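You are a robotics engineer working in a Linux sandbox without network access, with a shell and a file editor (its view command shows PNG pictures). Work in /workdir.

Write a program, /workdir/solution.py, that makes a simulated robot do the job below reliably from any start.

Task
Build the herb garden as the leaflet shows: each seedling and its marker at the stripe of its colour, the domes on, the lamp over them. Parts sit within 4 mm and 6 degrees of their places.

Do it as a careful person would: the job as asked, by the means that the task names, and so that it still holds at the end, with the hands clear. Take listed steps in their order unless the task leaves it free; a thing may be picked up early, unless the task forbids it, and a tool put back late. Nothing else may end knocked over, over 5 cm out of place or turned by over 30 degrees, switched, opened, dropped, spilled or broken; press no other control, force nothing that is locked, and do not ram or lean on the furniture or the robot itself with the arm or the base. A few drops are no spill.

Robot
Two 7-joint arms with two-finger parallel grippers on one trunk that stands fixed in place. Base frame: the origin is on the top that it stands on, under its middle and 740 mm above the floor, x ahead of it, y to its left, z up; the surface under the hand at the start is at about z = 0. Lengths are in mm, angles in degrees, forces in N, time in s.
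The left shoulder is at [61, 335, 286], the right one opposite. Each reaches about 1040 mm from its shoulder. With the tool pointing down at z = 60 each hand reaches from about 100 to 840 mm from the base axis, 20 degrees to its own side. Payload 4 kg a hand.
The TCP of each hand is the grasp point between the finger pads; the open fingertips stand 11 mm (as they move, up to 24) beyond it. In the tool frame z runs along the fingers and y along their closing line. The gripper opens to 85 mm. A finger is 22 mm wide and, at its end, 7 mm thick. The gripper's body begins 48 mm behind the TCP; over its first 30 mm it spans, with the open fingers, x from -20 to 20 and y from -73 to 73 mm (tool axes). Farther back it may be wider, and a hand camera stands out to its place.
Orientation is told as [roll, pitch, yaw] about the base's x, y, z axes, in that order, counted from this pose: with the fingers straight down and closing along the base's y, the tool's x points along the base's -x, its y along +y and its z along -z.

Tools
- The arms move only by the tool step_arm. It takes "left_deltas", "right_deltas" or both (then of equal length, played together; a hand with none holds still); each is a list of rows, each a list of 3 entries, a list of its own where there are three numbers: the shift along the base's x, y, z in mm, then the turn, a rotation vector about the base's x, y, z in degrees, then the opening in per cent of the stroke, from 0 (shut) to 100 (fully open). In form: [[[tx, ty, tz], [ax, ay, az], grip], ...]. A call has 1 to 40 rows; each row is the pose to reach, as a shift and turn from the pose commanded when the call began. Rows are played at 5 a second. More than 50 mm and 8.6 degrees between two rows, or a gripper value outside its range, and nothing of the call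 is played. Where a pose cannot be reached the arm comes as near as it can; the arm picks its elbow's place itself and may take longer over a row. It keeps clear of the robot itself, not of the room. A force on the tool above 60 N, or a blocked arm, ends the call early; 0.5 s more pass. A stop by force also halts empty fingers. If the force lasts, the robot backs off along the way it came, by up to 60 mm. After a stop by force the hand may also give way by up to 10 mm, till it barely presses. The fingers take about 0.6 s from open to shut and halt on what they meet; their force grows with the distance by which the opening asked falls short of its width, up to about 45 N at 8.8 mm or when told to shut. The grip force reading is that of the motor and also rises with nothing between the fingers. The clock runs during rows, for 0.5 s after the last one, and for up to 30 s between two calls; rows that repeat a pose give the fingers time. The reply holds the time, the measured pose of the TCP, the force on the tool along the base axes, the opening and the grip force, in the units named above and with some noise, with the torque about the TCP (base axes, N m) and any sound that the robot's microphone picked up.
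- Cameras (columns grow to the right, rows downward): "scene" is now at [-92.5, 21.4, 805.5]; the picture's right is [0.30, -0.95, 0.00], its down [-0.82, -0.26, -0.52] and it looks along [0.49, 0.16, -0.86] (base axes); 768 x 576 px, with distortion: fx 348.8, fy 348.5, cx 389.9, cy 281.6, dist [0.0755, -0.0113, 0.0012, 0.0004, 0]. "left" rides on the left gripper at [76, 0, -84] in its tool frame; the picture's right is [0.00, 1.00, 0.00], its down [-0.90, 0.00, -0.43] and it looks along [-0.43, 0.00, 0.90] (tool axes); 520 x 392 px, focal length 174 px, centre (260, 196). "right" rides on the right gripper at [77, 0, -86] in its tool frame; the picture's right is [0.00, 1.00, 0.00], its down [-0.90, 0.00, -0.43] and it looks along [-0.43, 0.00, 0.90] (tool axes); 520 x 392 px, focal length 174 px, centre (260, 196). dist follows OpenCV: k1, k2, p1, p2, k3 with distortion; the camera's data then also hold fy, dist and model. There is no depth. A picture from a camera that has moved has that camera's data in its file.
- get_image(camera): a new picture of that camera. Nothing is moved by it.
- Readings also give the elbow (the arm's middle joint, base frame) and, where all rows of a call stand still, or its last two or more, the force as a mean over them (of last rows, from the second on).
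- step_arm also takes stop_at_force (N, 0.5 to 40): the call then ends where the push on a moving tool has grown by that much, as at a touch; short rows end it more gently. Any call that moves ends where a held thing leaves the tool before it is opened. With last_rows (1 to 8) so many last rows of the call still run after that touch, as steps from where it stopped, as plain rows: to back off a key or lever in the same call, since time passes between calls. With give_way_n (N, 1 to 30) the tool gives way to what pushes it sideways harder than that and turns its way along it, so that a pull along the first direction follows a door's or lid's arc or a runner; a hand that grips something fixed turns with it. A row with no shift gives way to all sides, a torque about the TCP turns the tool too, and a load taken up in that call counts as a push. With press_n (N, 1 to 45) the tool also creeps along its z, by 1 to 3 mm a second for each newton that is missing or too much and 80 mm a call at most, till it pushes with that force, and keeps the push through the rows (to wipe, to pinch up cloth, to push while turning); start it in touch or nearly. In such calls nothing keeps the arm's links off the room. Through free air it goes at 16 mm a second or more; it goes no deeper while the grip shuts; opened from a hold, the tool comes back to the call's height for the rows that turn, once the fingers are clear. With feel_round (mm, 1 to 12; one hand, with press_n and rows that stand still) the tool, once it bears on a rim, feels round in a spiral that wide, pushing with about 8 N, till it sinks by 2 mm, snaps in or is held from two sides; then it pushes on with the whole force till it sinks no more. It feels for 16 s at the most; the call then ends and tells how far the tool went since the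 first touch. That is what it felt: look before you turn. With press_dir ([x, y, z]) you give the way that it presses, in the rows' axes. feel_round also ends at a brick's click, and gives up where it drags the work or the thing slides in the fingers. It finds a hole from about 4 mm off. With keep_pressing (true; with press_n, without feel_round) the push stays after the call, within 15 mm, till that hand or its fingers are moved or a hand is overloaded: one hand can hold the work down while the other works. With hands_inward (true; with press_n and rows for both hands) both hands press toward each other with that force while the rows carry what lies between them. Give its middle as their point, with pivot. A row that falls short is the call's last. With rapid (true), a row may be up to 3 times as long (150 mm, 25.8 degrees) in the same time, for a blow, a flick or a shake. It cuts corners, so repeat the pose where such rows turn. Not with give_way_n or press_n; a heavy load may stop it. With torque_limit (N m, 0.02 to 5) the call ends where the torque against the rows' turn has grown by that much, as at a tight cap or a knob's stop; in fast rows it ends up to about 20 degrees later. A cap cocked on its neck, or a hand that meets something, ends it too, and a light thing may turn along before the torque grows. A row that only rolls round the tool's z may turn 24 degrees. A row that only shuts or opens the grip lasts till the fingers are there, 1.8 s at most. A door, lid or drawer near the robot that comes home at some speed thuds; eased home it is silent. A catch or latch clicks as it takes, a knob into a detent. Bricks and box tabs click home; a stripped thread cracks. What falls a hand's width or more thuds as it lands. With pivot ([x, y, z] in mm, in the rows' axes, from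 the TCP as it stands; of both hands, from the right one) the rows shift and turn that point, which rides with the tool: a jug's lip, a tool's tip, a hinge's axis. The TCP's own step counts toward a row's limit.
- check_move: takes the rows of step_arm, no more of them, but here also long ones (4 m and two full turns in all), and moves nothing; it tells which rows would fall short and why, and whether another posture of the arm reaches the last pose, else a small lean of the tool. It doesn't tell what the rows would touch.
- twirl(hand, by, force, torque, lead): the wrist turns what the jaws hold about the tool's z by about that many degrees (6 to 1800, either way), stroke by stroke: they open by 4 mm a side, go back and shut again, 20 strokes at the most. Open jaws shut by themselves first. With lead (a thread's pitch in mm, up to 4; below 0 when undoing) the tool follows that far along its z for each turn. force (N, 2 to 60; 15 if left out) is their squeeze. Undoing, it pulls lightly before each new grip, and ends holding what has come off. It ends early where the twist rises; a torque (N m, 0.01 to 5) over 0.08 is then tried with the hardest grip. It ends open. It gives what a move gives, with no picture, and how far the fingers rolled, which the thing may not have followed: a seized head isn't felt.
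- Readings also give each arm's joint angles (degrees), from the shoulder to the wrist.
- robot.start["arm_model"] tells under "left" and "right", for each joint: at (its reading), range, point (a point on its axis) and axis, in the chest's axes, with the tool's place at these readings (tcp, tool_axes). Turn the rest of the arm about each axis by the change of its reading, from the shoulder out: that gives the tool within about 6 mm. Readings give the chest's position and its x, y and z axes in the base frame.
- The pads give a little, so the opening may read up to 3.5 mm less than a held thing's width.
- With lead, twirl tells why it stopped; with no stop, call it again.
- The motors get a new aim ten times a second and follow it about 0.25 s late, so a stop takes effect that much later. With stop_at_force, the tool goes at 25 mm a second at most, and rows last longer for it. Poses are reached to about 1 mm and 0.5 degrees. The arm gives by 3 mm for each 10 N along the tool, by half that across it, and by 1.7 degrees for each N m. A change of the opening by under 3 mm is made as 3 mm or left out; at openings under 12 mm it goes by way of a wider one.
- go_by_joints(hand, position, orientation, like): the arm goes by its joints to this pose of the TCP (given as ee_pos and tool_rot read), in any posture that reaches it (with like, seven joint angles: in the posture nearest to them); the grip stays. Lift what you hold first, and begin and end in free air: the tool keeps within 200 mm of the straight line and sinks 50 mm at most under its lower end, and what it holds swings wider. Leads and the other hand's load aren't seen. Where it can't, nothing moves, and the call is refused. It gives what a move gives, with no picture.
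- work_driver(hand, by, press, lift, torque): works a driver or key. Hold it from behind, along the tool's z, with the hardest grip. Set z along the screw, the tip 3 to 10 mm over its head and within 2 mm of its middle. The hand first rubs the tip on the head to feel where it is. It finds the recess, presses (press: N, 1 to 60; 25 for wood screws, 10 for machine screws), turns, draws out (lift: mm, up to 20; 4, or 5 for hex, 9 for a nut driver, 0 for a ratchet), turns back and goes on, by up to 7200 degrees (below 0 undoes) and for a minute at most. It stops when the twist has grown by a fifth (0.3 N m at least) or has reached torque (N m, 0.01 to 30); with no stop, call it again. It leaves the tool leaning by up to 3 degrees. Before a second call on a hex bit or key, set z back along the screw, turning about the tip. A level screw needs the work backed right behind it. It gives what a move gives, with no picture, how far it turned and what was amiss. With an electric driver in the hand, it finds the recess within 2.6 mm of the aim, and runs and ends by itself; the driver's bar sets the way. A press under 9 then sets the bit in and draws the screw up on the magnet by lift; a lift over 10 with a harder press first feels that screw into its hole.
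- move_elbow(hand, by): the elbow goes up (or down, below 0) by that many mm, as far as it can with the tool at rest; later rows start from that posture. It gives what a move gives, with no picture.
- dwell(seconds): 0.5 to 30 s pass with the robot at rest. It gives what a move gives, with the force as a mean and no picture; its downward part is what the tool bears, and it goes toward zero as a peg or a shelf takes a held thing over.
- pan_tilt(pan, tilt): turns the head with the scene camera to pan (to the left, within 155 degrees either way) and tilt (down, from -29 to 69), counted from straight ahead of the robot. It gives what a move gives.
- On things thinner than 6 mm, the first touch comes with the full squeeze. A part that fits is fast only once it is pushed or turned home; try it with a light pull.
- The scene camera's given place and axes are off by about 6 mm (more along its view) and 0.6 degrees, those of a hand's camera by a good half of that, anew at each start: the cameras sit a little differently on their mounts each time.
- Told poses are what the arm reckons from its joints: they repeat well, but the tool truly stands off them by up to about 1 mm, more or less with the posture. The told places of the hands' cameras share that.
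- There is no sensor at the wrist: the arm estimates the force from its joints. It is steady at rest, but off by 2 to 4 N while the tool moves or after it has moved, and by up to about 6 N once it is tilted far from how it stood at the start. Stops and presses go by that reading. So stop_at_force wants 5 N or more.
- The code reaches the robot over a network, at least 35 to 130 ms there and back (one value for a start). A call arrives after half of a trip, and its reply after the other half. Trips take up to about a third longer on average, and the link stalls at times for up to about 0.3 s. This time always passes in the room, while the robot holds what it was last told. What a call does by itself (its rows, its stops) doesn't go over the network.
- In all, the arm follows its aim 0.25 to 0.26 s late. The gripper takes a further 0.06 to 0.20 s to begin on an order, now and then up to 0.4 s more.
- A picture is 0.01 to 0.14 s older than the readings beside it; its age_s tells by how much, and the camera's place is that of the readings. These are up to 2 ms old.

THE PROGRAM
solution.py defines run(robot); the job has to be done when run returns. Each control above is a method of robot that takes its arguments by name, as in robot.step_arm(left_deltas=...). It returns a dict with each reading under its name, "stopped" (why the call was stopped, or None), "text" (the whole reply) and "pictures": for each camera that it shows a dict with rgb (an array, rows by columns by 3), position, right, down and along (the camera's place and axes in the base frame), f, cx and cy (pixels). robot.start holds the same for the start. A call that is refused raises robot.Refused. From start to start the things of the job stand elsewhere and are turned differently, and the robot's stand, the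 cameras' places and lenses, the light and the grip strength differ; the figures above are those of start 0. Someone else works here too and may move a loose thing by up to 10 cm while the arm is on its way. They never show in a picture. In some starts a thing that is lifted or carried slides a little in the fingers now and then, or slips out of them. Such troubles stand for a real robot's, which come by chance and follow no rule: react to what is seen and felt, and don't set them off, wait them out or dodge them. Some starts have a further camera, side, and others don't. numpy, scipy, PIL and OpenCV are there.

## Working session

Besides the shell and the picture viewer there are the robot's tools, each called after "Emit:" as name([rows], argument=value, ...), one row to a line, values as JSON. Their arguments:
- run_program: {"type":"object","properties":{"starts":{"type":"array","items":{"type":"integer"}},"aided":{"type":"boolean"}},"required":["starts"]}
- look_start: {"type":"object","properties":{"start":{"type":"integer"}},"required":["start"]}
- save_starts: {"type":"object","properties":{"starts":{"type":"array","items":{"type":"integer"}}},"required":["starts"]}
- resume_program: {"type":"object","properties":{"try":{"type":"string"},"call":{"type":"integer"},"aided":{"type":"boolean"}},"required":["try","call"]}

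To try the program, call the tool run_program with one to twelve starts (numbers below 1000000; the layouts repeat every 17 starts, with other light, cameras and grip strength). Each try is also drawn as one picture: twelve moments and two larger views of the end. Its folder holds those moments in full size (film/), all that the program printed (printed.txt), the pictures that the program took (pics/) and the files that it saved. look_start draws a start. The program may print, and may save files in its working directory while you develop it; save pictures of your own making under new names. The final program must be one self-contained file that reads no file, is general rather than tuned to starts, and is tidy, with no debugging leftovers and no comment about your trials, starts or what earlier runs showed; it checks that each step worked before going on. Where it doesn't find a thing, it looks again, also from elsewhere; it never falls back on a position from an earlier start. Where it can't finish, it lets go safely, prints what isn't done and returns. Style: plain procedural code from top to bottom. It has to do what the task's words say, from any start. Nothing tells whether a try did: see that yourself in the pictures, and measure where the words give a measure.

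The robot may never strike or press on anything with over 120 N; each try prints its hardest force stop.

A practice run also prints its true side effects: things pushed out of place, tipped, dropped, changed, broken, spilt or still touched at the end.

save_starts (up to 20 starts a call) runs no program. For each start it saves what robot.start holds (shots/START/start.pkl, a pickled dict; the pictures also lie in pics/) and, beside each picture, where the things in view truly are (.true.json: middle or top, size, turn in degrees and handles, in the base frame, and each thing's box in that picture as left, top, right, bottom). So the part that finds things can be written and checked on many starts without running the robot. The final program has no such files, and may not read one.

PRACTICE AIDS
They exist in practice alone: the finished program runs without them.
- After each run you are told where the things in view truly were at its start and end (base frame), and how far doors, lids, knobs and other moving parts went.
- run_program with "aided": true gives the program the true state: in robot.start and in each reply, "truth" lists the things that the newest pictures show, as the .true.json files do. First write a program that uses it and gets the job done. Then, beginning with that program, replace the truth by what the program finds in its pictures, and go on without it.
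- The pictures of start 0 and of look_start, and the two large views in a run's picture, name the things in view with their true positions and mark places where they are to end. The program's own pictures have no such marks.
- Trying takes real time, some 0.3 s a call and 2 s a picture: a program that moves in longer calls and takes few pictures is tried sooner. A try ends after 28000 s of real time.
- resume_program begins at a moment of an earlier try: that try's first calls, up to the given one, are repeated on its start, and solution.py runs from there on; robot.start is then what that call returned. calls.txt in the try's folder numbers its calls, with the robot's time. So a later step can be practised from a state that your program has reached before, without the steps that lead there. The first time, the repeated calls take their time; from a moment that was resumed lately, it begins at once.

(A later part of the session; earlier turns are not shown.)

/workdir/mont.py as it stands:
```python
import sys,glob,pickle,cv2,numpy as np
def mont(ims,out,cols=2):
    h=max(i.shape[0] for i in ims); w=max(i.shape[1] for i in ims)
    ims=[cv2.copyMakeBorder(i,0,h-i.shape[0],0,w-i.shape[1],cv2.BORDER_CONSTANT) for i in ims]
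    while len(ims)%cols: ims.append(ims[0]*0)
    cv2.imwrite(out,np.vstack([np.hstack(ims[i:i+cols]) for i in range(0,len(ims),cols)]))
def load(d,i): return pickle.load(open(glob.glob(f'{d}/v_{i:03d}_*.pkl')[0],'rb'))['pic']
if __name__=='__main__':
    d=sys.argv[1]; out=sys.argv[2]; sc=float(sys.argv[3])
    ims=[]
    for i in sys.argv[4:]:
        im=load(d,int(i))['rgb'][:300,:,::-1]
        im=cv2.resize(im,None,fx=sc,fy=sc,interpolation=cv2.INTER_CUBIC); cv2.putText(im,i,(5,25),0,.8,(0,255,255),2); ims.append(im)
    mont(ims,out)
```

View /workdir/tmp/a.png

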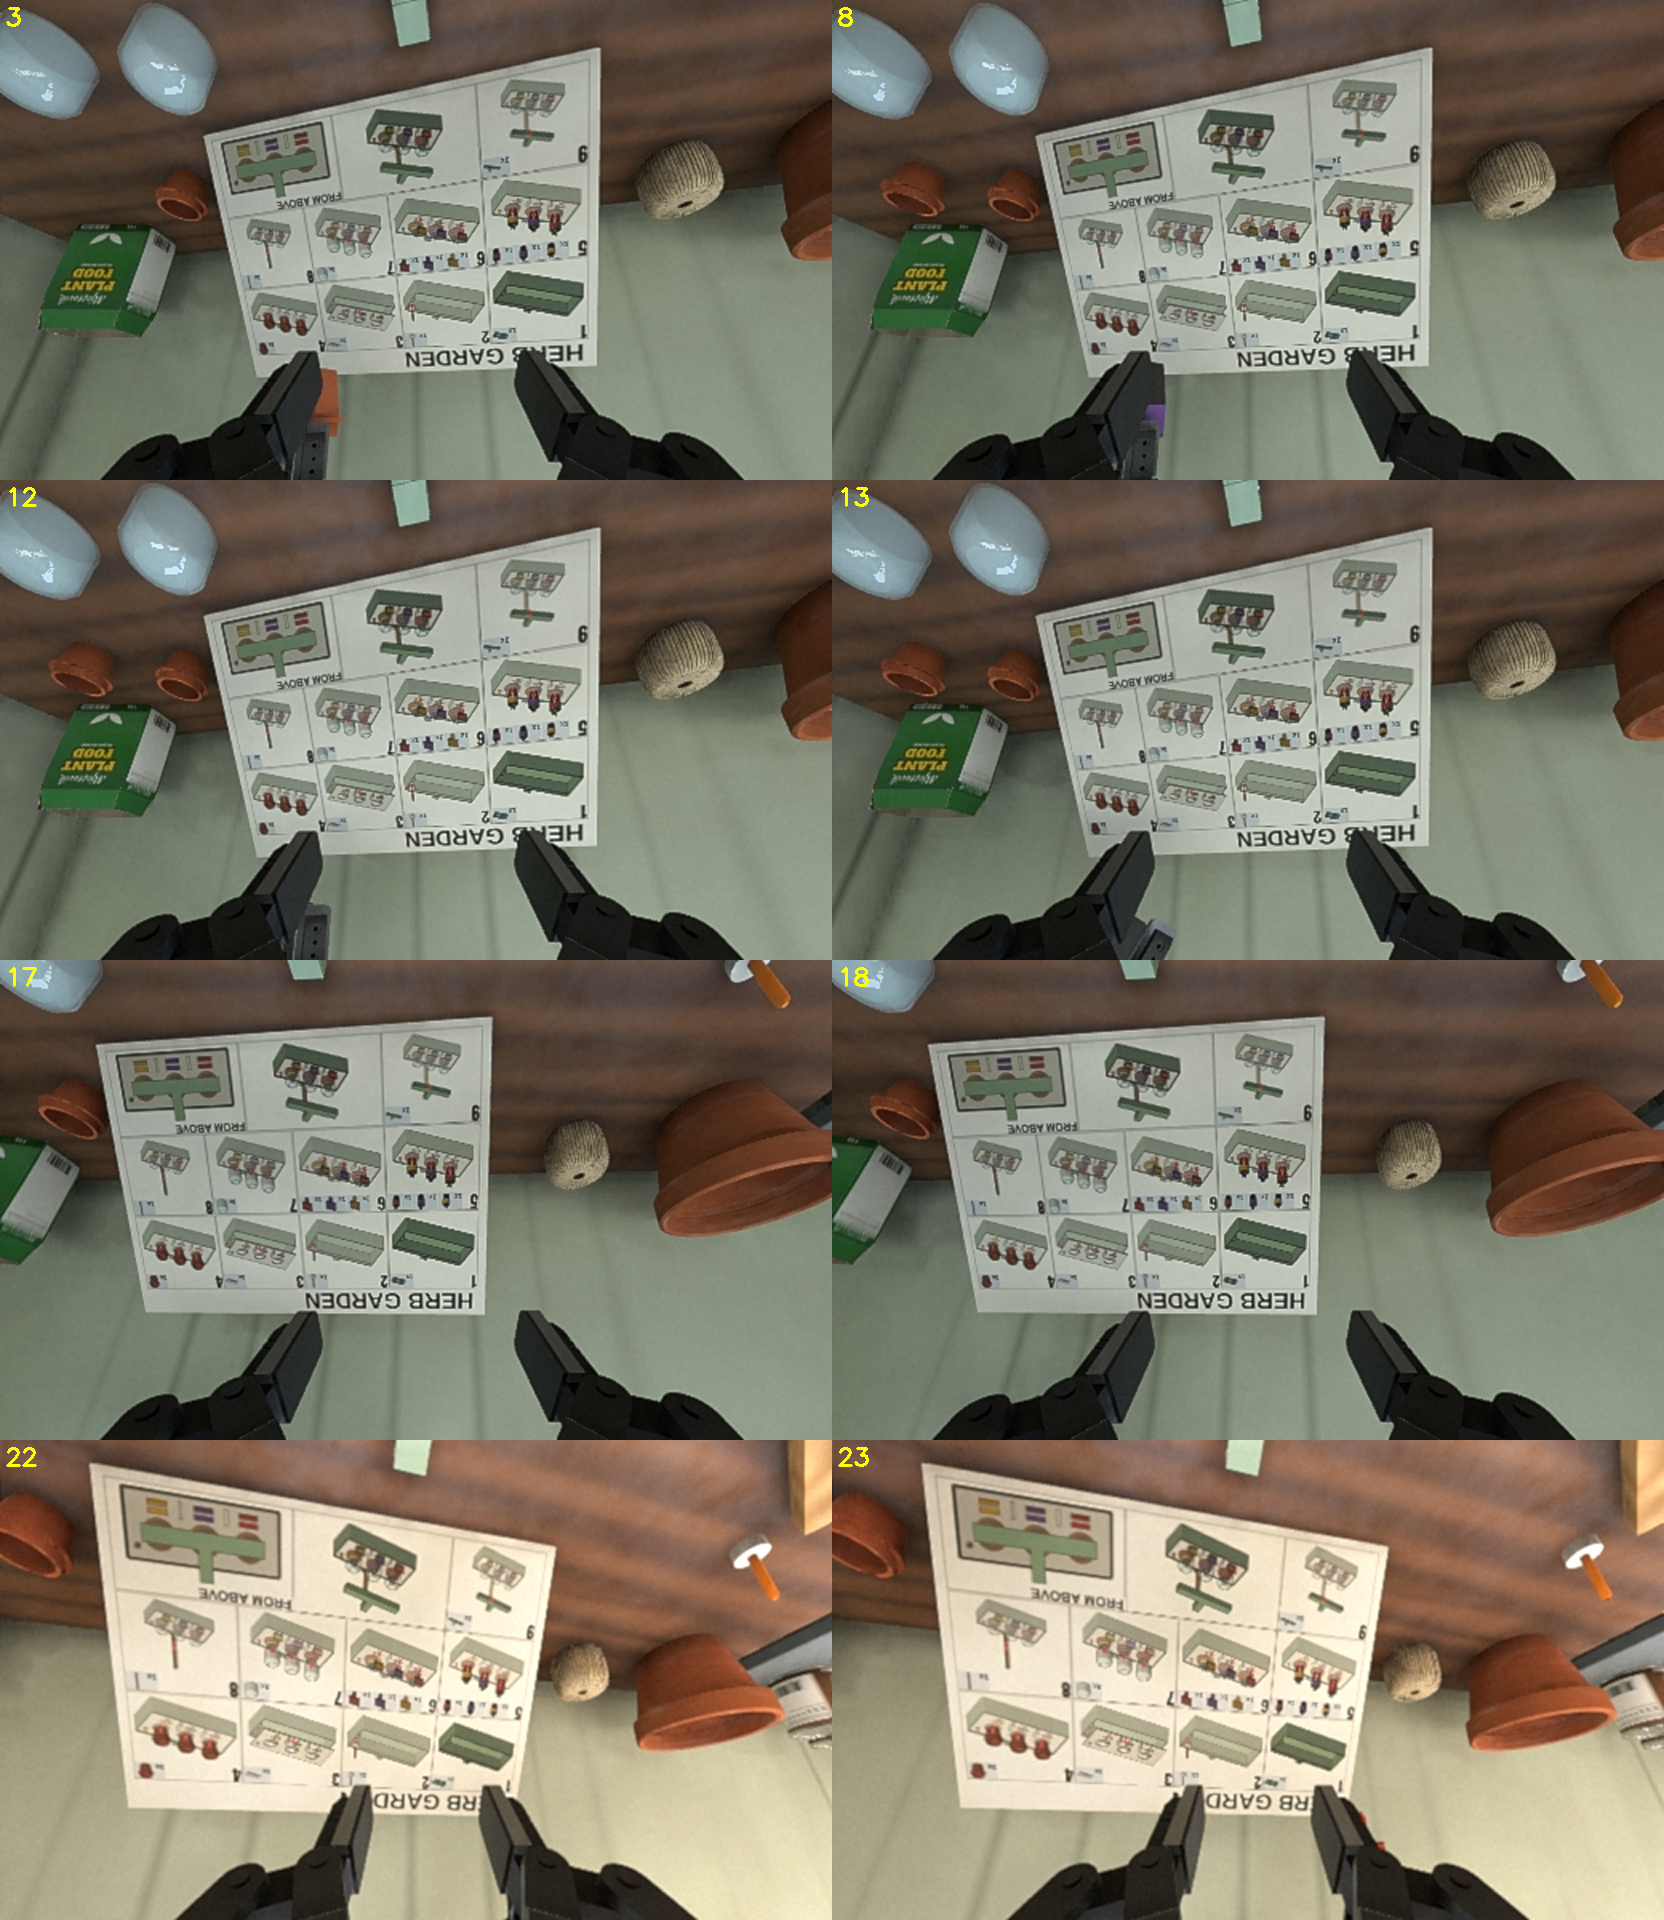

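```bash
cd /workdir; python3 -c "
from mont import *
ims=[]
for i in (0,1,2,5,6,7,9,10,11,19,20,21):
    im=load('runs/007_start1',i)['rgb'][130:340,150:370,::-1]
    im=cv2.resize(im,None,fx=2.2,fy=2.2,interpolation=cv2.INTER_CUBIC); cv2.putText(im,str(i),(5,25),0,.8,(0,255,255),2); ims.append(im)
mont(ims,'tmp/a.png',3)
"
```

```text
(no output)
```

View /workdir/tmp/a.png

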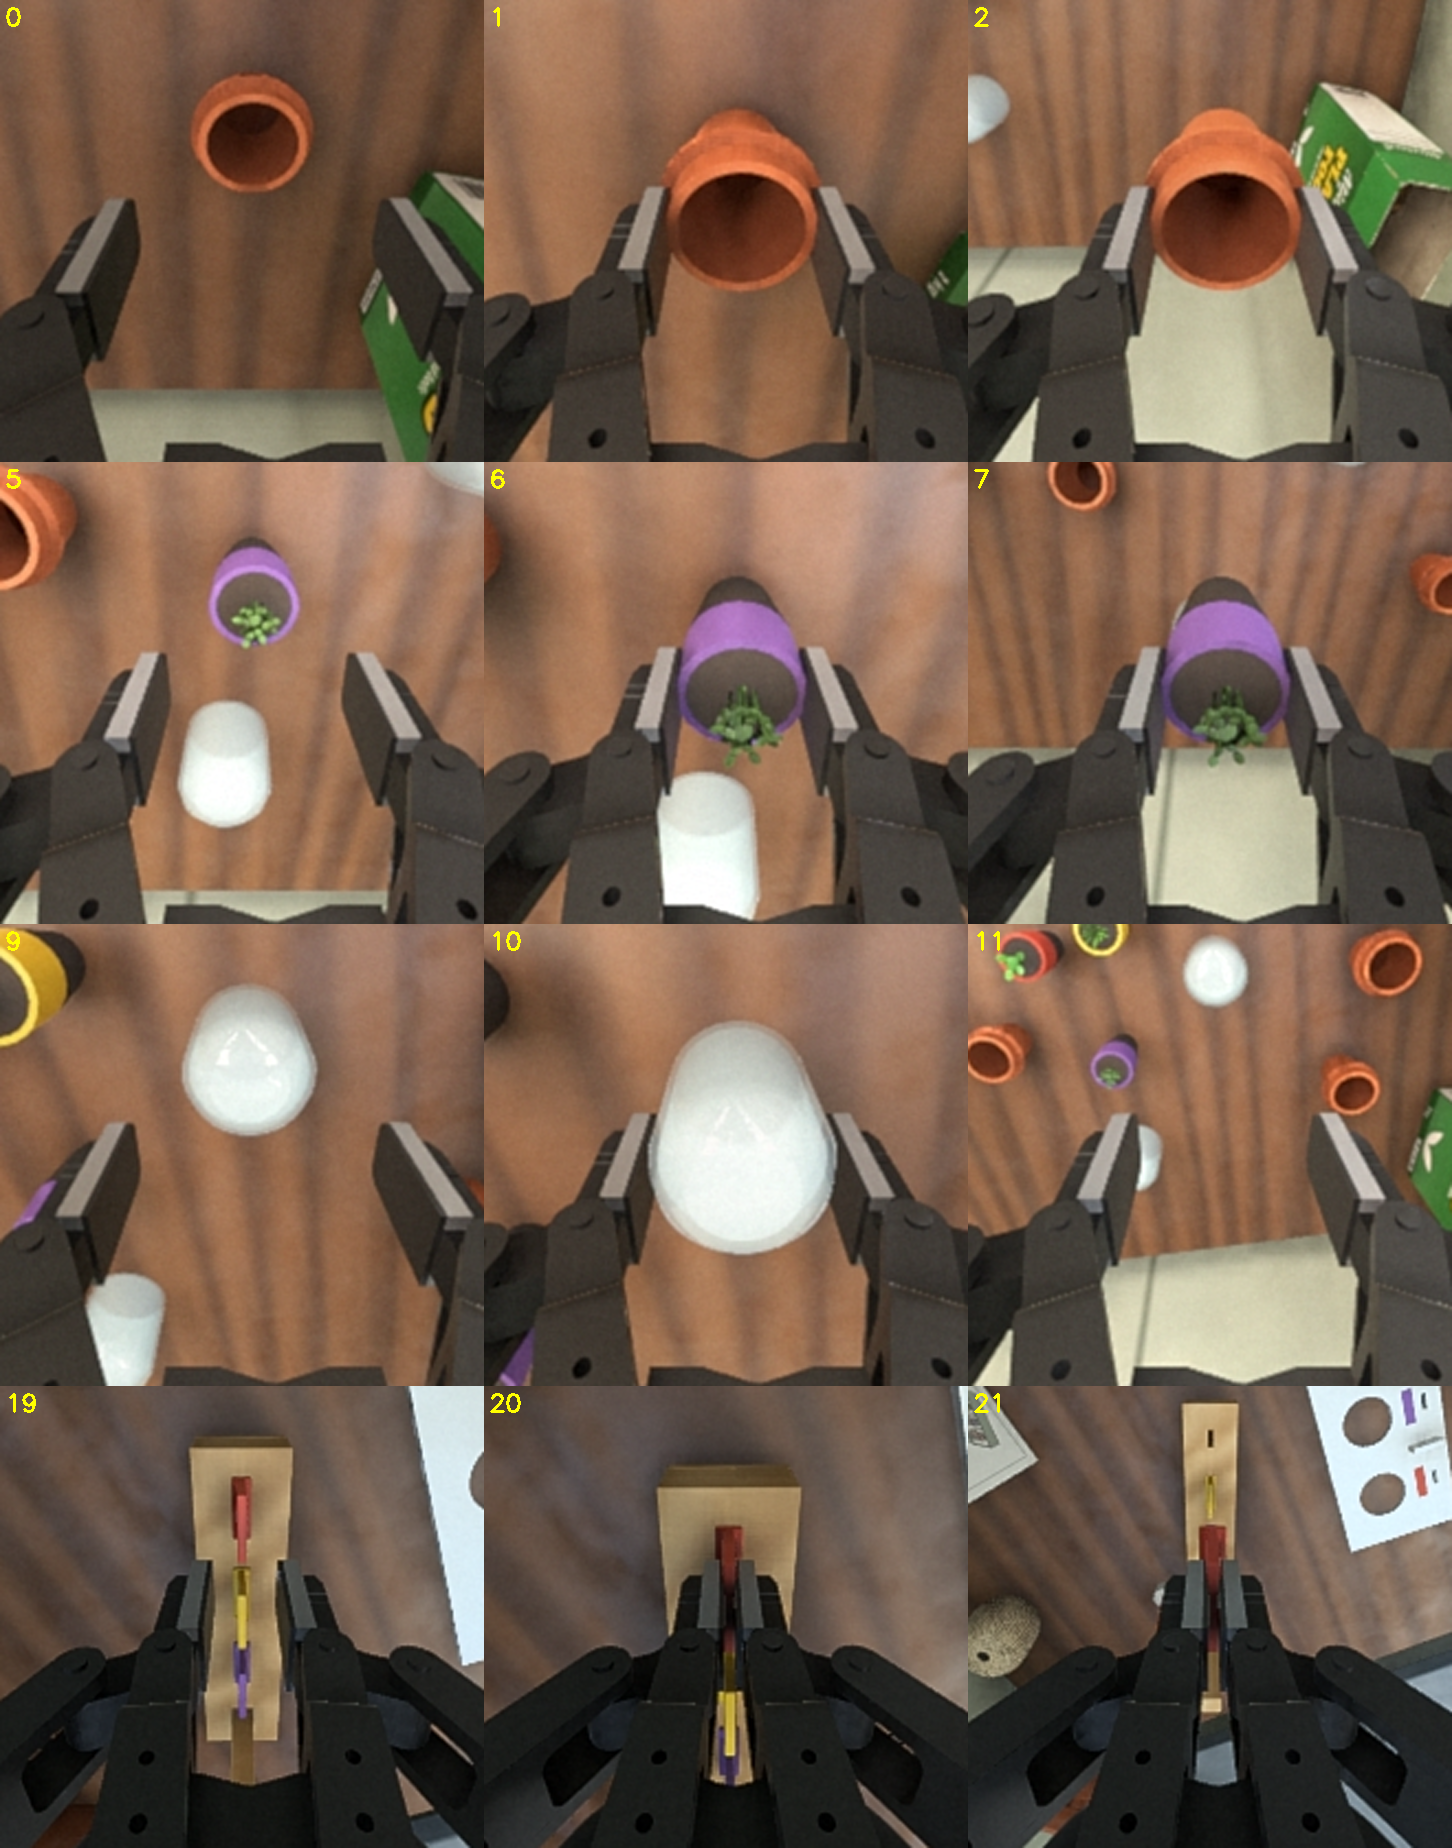

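```bash
cd /workdir; ls; ls runs; cat kin.py; cat xlib.py; cat geo.py; cat meas.py
```

```text
geo.py
kin.py
m1.py
meas.py
mont.py
pics
rect.py
runs
shots
solution.py
start0
tmp
xlib.py
002_start1
003_start1
004_start1
005_start1
006_start1
007_start1
SHOULDER = {"left": np.array([60., 330., 286.]), "right": np.array([60., -330., 286.])}
SIGNS = {"left": np.array([-1, 1, 1, 1, 1, 1, 1]), "right": np.array([1, 1, -1, 1, -1, 1, -1])}
UPPER, FORE, HAND = 421., 314.5, 309.5
def rz(a):
    c, s = np.cos(np.radians(a)), np.sin(np.radians(a))
    return np.array([[c, -s, 0], [s, c, 0], [0, 0, 1.]])
def ry(a):
    c, s = np.cos(np.radians(a)), np.sin(np.radians(a))
    return np.array([[c, 0, s], [0, 1., 0], [-s, 0, c]])
def wrap(a): return (a + 180.) % 360. - 180.
def bearing(v): return np.degrees(np.arctan2(v[1], v[0]))
def posture(hand, p, R, swivel=0.):
    w = p - HAND * R[:, 2] - SHOULDER[hand]
    d = np.linalg.norm(w)
    a = w / d
    along = np.clip((d * d + UPPER ** 2 - FORE ** 2) / (2 * d), -UPPER, UPPER)
    side = np.cross([0, 0, 1.], a); side /= np.linalg.norm(side)
    up = np.cross(a, side)
    e = a * along + np.sqrt(UPPER ** 2 - along ** 2) * (up * np.cos(np.radians(swivel)) + side * np.sin(np.radians(swivel)))
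    q, F = [], np.eye(3)
    for link in (e, w - e, R[:, 2]):
        v = F.T @ link / np.linalg.norm(link)
        turn, bend = bearing(v), np.degrees(np.arccos(np.clip(v[2], -1, 1)))
        if abs(turn) > 90 and len(q) == 0 and v @ (a*[1,1,0]) < 0:
            turn, bend = wrap(turn + 180), -bend
        q += [turn, bend]
        F = F @ rz(turn) @ ry(bend)
    q.append(bearing(-F.T @ R[:, 0]))
    return np.array(q) * SIGNS[hand], e + SHOULDER[hand]
def swivel_of(hand,r):
    R=rpy(*r[hand+'_tool_rot']); w=np.array(r[hand+'_ee_pos'])-HAND*R[:,2]-SHOULDER[hand]; a=w/np.linalg.norm(w)
    side = np.cross([0, 0, 1.], a); side /= np.linalg.norm(side); up=np.cross(a,side); e=np.array(r[hand+'_elbow'])-SHOULDER[hand]
    return np.degrees(np.arctan2(e@side,e@up))
def euler(R): return list(Rot.from_matrix(R@R0.T).as_euler('xyz',degrees=True))
def jgo(h,p,R,sw=0):
    q,e=posture(h,np.array(p,float),R,sw)
    try: r=S['robot'].go_by_joints(hand=h,position=list(p),orientation=euler(R),like=list(q))
    except S['robot'].Refused as ex: print('refused',ex,np.round(q)); return
    S['last']=r; S[h][0]=np.array(p,float); S[h][1]=R
    print('J',h,r['t'],np.round(np.array(r[h+'_ee_pos'])-p,1),np.round(q),r[h+'_joint angles'],r['stopped'])
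    return r
import numpy as np, cv2, pickle, time
from scipy.spatial.transform import Rotation as Rot
R0=np.diag([-1.,1.,-1.])
S={}
def rpy(r,p,y): return Rot.from_euler('xyz',[r,p,y],degrees=True).as_matrix()@R0
def init(robot):
    S['robot']=robot; S['last']=robot.start; S['n']=0
    for h in('left','right'):
        S[h]=[np.array(robot.start[h+'_ee_pos']),rpy(*robot.start[h+'_tool_rot']),min(100,robot.start[h+'_grip_width']/.85)]
def sync(h):
    S[h][0]=np.array(S['last'][h+'_ee_pos']); S[h][1]=rpy(*S['last'][h+'_tool_rot'])
def move(h,p=None,R=None,g=None,step=40,astep=8,hold=0,**kw):
    p0,Ra,g0=S[h]
    p=p0 if p is None else np.array(p,float); R=Ra if R is None else R; g=g0 if g is None else g
    rv=Rot.from_matrix(R@Ra.T).as_rotvec(degrees=True); d=p-p0
    n=max(1,int(np.ceil(max(np.linalg.norm(d)/step,np.linalg.norm(rv)/astep))))
    rows=[[list(d*i/n),list(rv*i/n),g] for i in range(1,n+1)]
    rows+= [rows[-1]]*hold
    r=S['robot'].step_arm(**{h+'_deltas':rows},**kw); S['last']=r
    S[h]=[p,R,g]
    err=np.array(r[h+'_ee_pos'])-p; ae=Rot.from_matrix(rpy(*r[h+'_tool_rot'])@R.T).as_rotvec(degrees=True)
    print(h,'t',r['t'],'to',np.round(p,1),'err',np.round(err,1),np.round(ae,1),'F',r[h+'_wrist_force'],'w',r[h+'_grip_width'],r[h+'_gripper_force'],r[h+'_joint angles'],r['stopped'],list(r.get('pictures',{})))
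    if r['stopped'] or np.linalg.norm(err)>5: sync(h); print(r['text'])
    return r
def snap(cam,tag):
    r=S['robot'].get_image(camera=cam)
    p=r['pictures'][cam]
    pickle.dump({'pic':p,'read':{k:v for k,v in r.items() if k!='pictures'}},open(f'v_{S["n"]:03d}_{tag}.pkl','wb')); S['n']+=1
    return r
CAM=np.array([76.5,0,-85.])
def cam_to(h,c,R,**kw): return move(h,np.array(c)-R@CAM,R,**kw)
import numpy as np, cv2, json, pickle
def cam_of(p):
    R=np.array([p['right'],p['down'],p['along']],float)
    K=np.array([[p['f'],0,p['cx']],[0,p.get('fy',p['f']),p['cy']],[0,0,1]],float)
    return np.array(p['position'],float),R,K,np.array(p.get('dist',np.zeros(5)),float)
def ray(p,uv):
    c,R,K,d=cam_of(p)
    n=cv2.undistortPoints(np.array(uv,float).reshape(-1,1,2),K,d).reshape(-1,2)
    return c,np.c_[n,np.ones(len(n))]@R
def at_z(p,uv,z):
    c,r=ray(p,uv); return c+r*((z-c[2])/r[:,2])[:,None]
def proj(p,X):
    c,R,K,d=cam_of(p)
    Y=(np.array(X,float).reshape(-1,3)-c)@R.T
    return cv2.projectPoints(Y,np.zeros(3),np.zeros(3),K,d)[0].reshape(-1,2)
def tri(ps,uvs):
    A=np.zeros((3,3));b=np.zeros(3)
    for p,uv in zip(ps,uvs):
        c,r=ray(p,[uv]); r=r[0]/np.linalg.norm(r[0]); M=np.eye(3)-np.outer(r,r); A+=M;b+=M@c
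    return np.linalg.solve(A,b)
# offline parametric edge fitting, to measure part geometry
import numpy as np, cv2
from scipy.optimize import least_squares
from scipy.spatial.transform import Rotation as Rot
from mont import *
def line(a,b,n=None,trim=.08):
    a=np.array(a,float);b=np.array(b,float); n=n or 10
    t=np.linspace(trim,1-trim,n)[:,None]; return a+(b-a)*t,np.tile((b-a)/np.linalg.norm(b-a),(n,1))
def rect(cx,cy,z,sx,sy,n=(10,10),trim=.12):
    c=[(cx-sx/2,cy-sy/2,z),(cx+sx/2,cy-sy/2,z),(cx+sx/2,cy+sy/2,z),(cx-sx/2,cy+sy/2,z)]
    return cat([line(c[i],c[(i+1)%4],n[i%2],trim) for i in range(4)])
def circ(cx,cy,z,r,n=32,a0=0,a1=360):
    a=np.radians(np.linspace(a0,a1,n,endpoint=False)); return np.c_[cx+r*np.cos(a),cy+r*np.sin(a),z+0*a],np.c_[-np.sin(a),np.cos(a),0*a]
def cat(L): return np.vstack([l[0] for l in L]),np.vstack([l[1] for l in L])
def place(m,x,y,yaw,z=0):
    R=Rot.from_euler('z',yaw,degrees=True).as_matrix(); return m[0]@R.T+[x,y,z],m[1]@R.T
def camera(p,q,pre):
    R=np.array([p['right'],p['down'],p['along']],float); c=np.array(p['position'],float)
    c=c+np.array([q[pre+'tx'],q[pre+'ty'],q[pre+'tz']])@R
    R=Rot.from_rotvec([q[pre+'rx'],q[pre+'ry'],q[pre+'rz']],degrees=True).as_matrix()@R
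    return c,R,q.get(pre+'f',174.),q.get('c0',-.5)
def project(cam,P):
    c,R,f,c0=cam; Q=(P-c)@R.T; return Q[:,:2]/np.maximum(Q[:,2:],1)*f+np.array([260,196])+c0
def search(img,uv,n,reach):
    s=np.arange(-reach-1.5,reach+1.51,.25); t=np.c_[-n[:,1],n[:,0]]; prof=0
    for k in(-1,0,1):
        xy=(uv[:,None]+n[:,None]*s[None,:,None]+k*t[:,None]).astype(np.float32)
        prof=prof+cv2.remap(img,xy[...,0],xy[...,1],cv2.INTER_CUBIC,borderMode=cv2.BORDER_REPLICATE)/3
    g=np.linalg.norm(prof[:,4:]-prof[:,:-4],axis=2); s=s[2:-2]
    pk=np.zeros_like(g); pk[:,1:-1]=(g[:,1:-1]>=g[:,2:])&(g[:,1:-1]>g[:,:-2])
    sc=g*pk*np.exp(-.5*(s/(reach*.7))**2); i=np.clip(sc.argmax(1),1,len(s)-2); r=np.arange(len(i))
    a,b,c=g[r,i-1],g[r,i],g[r,i+1]; off=s[i]+.25*np.clip(.5*(a-c)/np.minimum(a-2*b+c,-1e-6),-1,1)
    return off,np.where(sc.max(1)>0,b,0)
def fit(views,model,q,free,reaches=(6,4,3,2,1.5,1.5),thr=8,show=None,prior={},sc=1.7,vmax=215):
    q=dict(q)
    imgs=[p['rgb'].astype(np.float32) for p,_,_ in views]
    for reach in reaches:
        obs=[]
        for (p,pre,key),img in zip(views,imgs):
            cam=camera(p,q,pre); P,T=model(q,key,cam[0]); uv=project(cam,P); t=project(cam,P+T*.1)-uv; t/=np.linalg.norm(t,axis=1)[:,None]+1e-9; n=np.c_[t[:,1],-t[:,0]]
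            off,st=search(img,uv,n,reach)
            ok=(st>thr)&(uv[:,0]>4)&(uv[:,0]<515)&(uv[:,1]>4)&((uv[:,1]<vmax)|((uv[:,1]<270)&((uv[:,0]<150)|(uv[:,0]>370)|(abs(uv[:,0]-262)<50))))
            obs.append((uv+n*off[:,None],n,ok,uv))
        def res(x):
            qq=dict(q); qq.update(zip(free,x)); out=[]
            for (p,pre,key),(e,n,ok,_) in zip(views,obs):
                cam=camera(p,qq,pre); out.append((((project(cam,model(qq,key,cam[0])[0])-e)*n).sum(1))[ok])
            out.append([(qq[k]-m)/s*.3 for k,(m,s) in prior.items()])
            return np.concatenate(out)
        r=least_squares(res,[q[k] for k in free],loss='cauchy',f_scale=max(.25,reach/6),diff_step=None,max_nfev=15)
        q.update(zip(free,r.x))
    sd=np.sqrt(np.diag(np.linalg.pinv(r.jac.T@r.jac)))*.3
    print('n',len(r.fun),'mad',np.median(abs(r.fun)).round(3),' '.join(f'{k}={q[k]:.2f}({s:.2f})' for k,s in zip(free,sd)))
    if show:
        ims=[]
        for (p,pre,key),(e,n,ok,_) in zip(views,obs):
            cam=camera(p,q,pre); uv=project(cam,model(q,key,cam[0])[0])
            im=cv2.resize(p['rgb'][:300,:,::-1],None,fx=sc,fy=sc,interpolation=cv2.INTER_CUBIC)
            for u,o,d in zip(uv,ok,abs(((uv-e)*n).sum(1))):
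                if abs(u).max()<2000: cv2.circle(im,tuple(np.round((u+.5)*sc-.5).astype(int).tolist()),1,(0,255,0) if o and d<.6 else (0,0,255),-1)
            if sc>2:
                lo=np.clip(uv.min(0)-12,0,None)*sc; hi=(uv.max(0)+12)*sc; im=im[int(lo[1]):int(hi[1]),int(lo[0]):int(hi[0])]
            if im.size: ims.append(im)
        mont(ims,show,2 if sc<=2 else 3)
    return q
def cal0(pre): return {pre+k:0. for k in('tx','ty','tz','rx','ry','rz')}|{pre+'f':174.}
```

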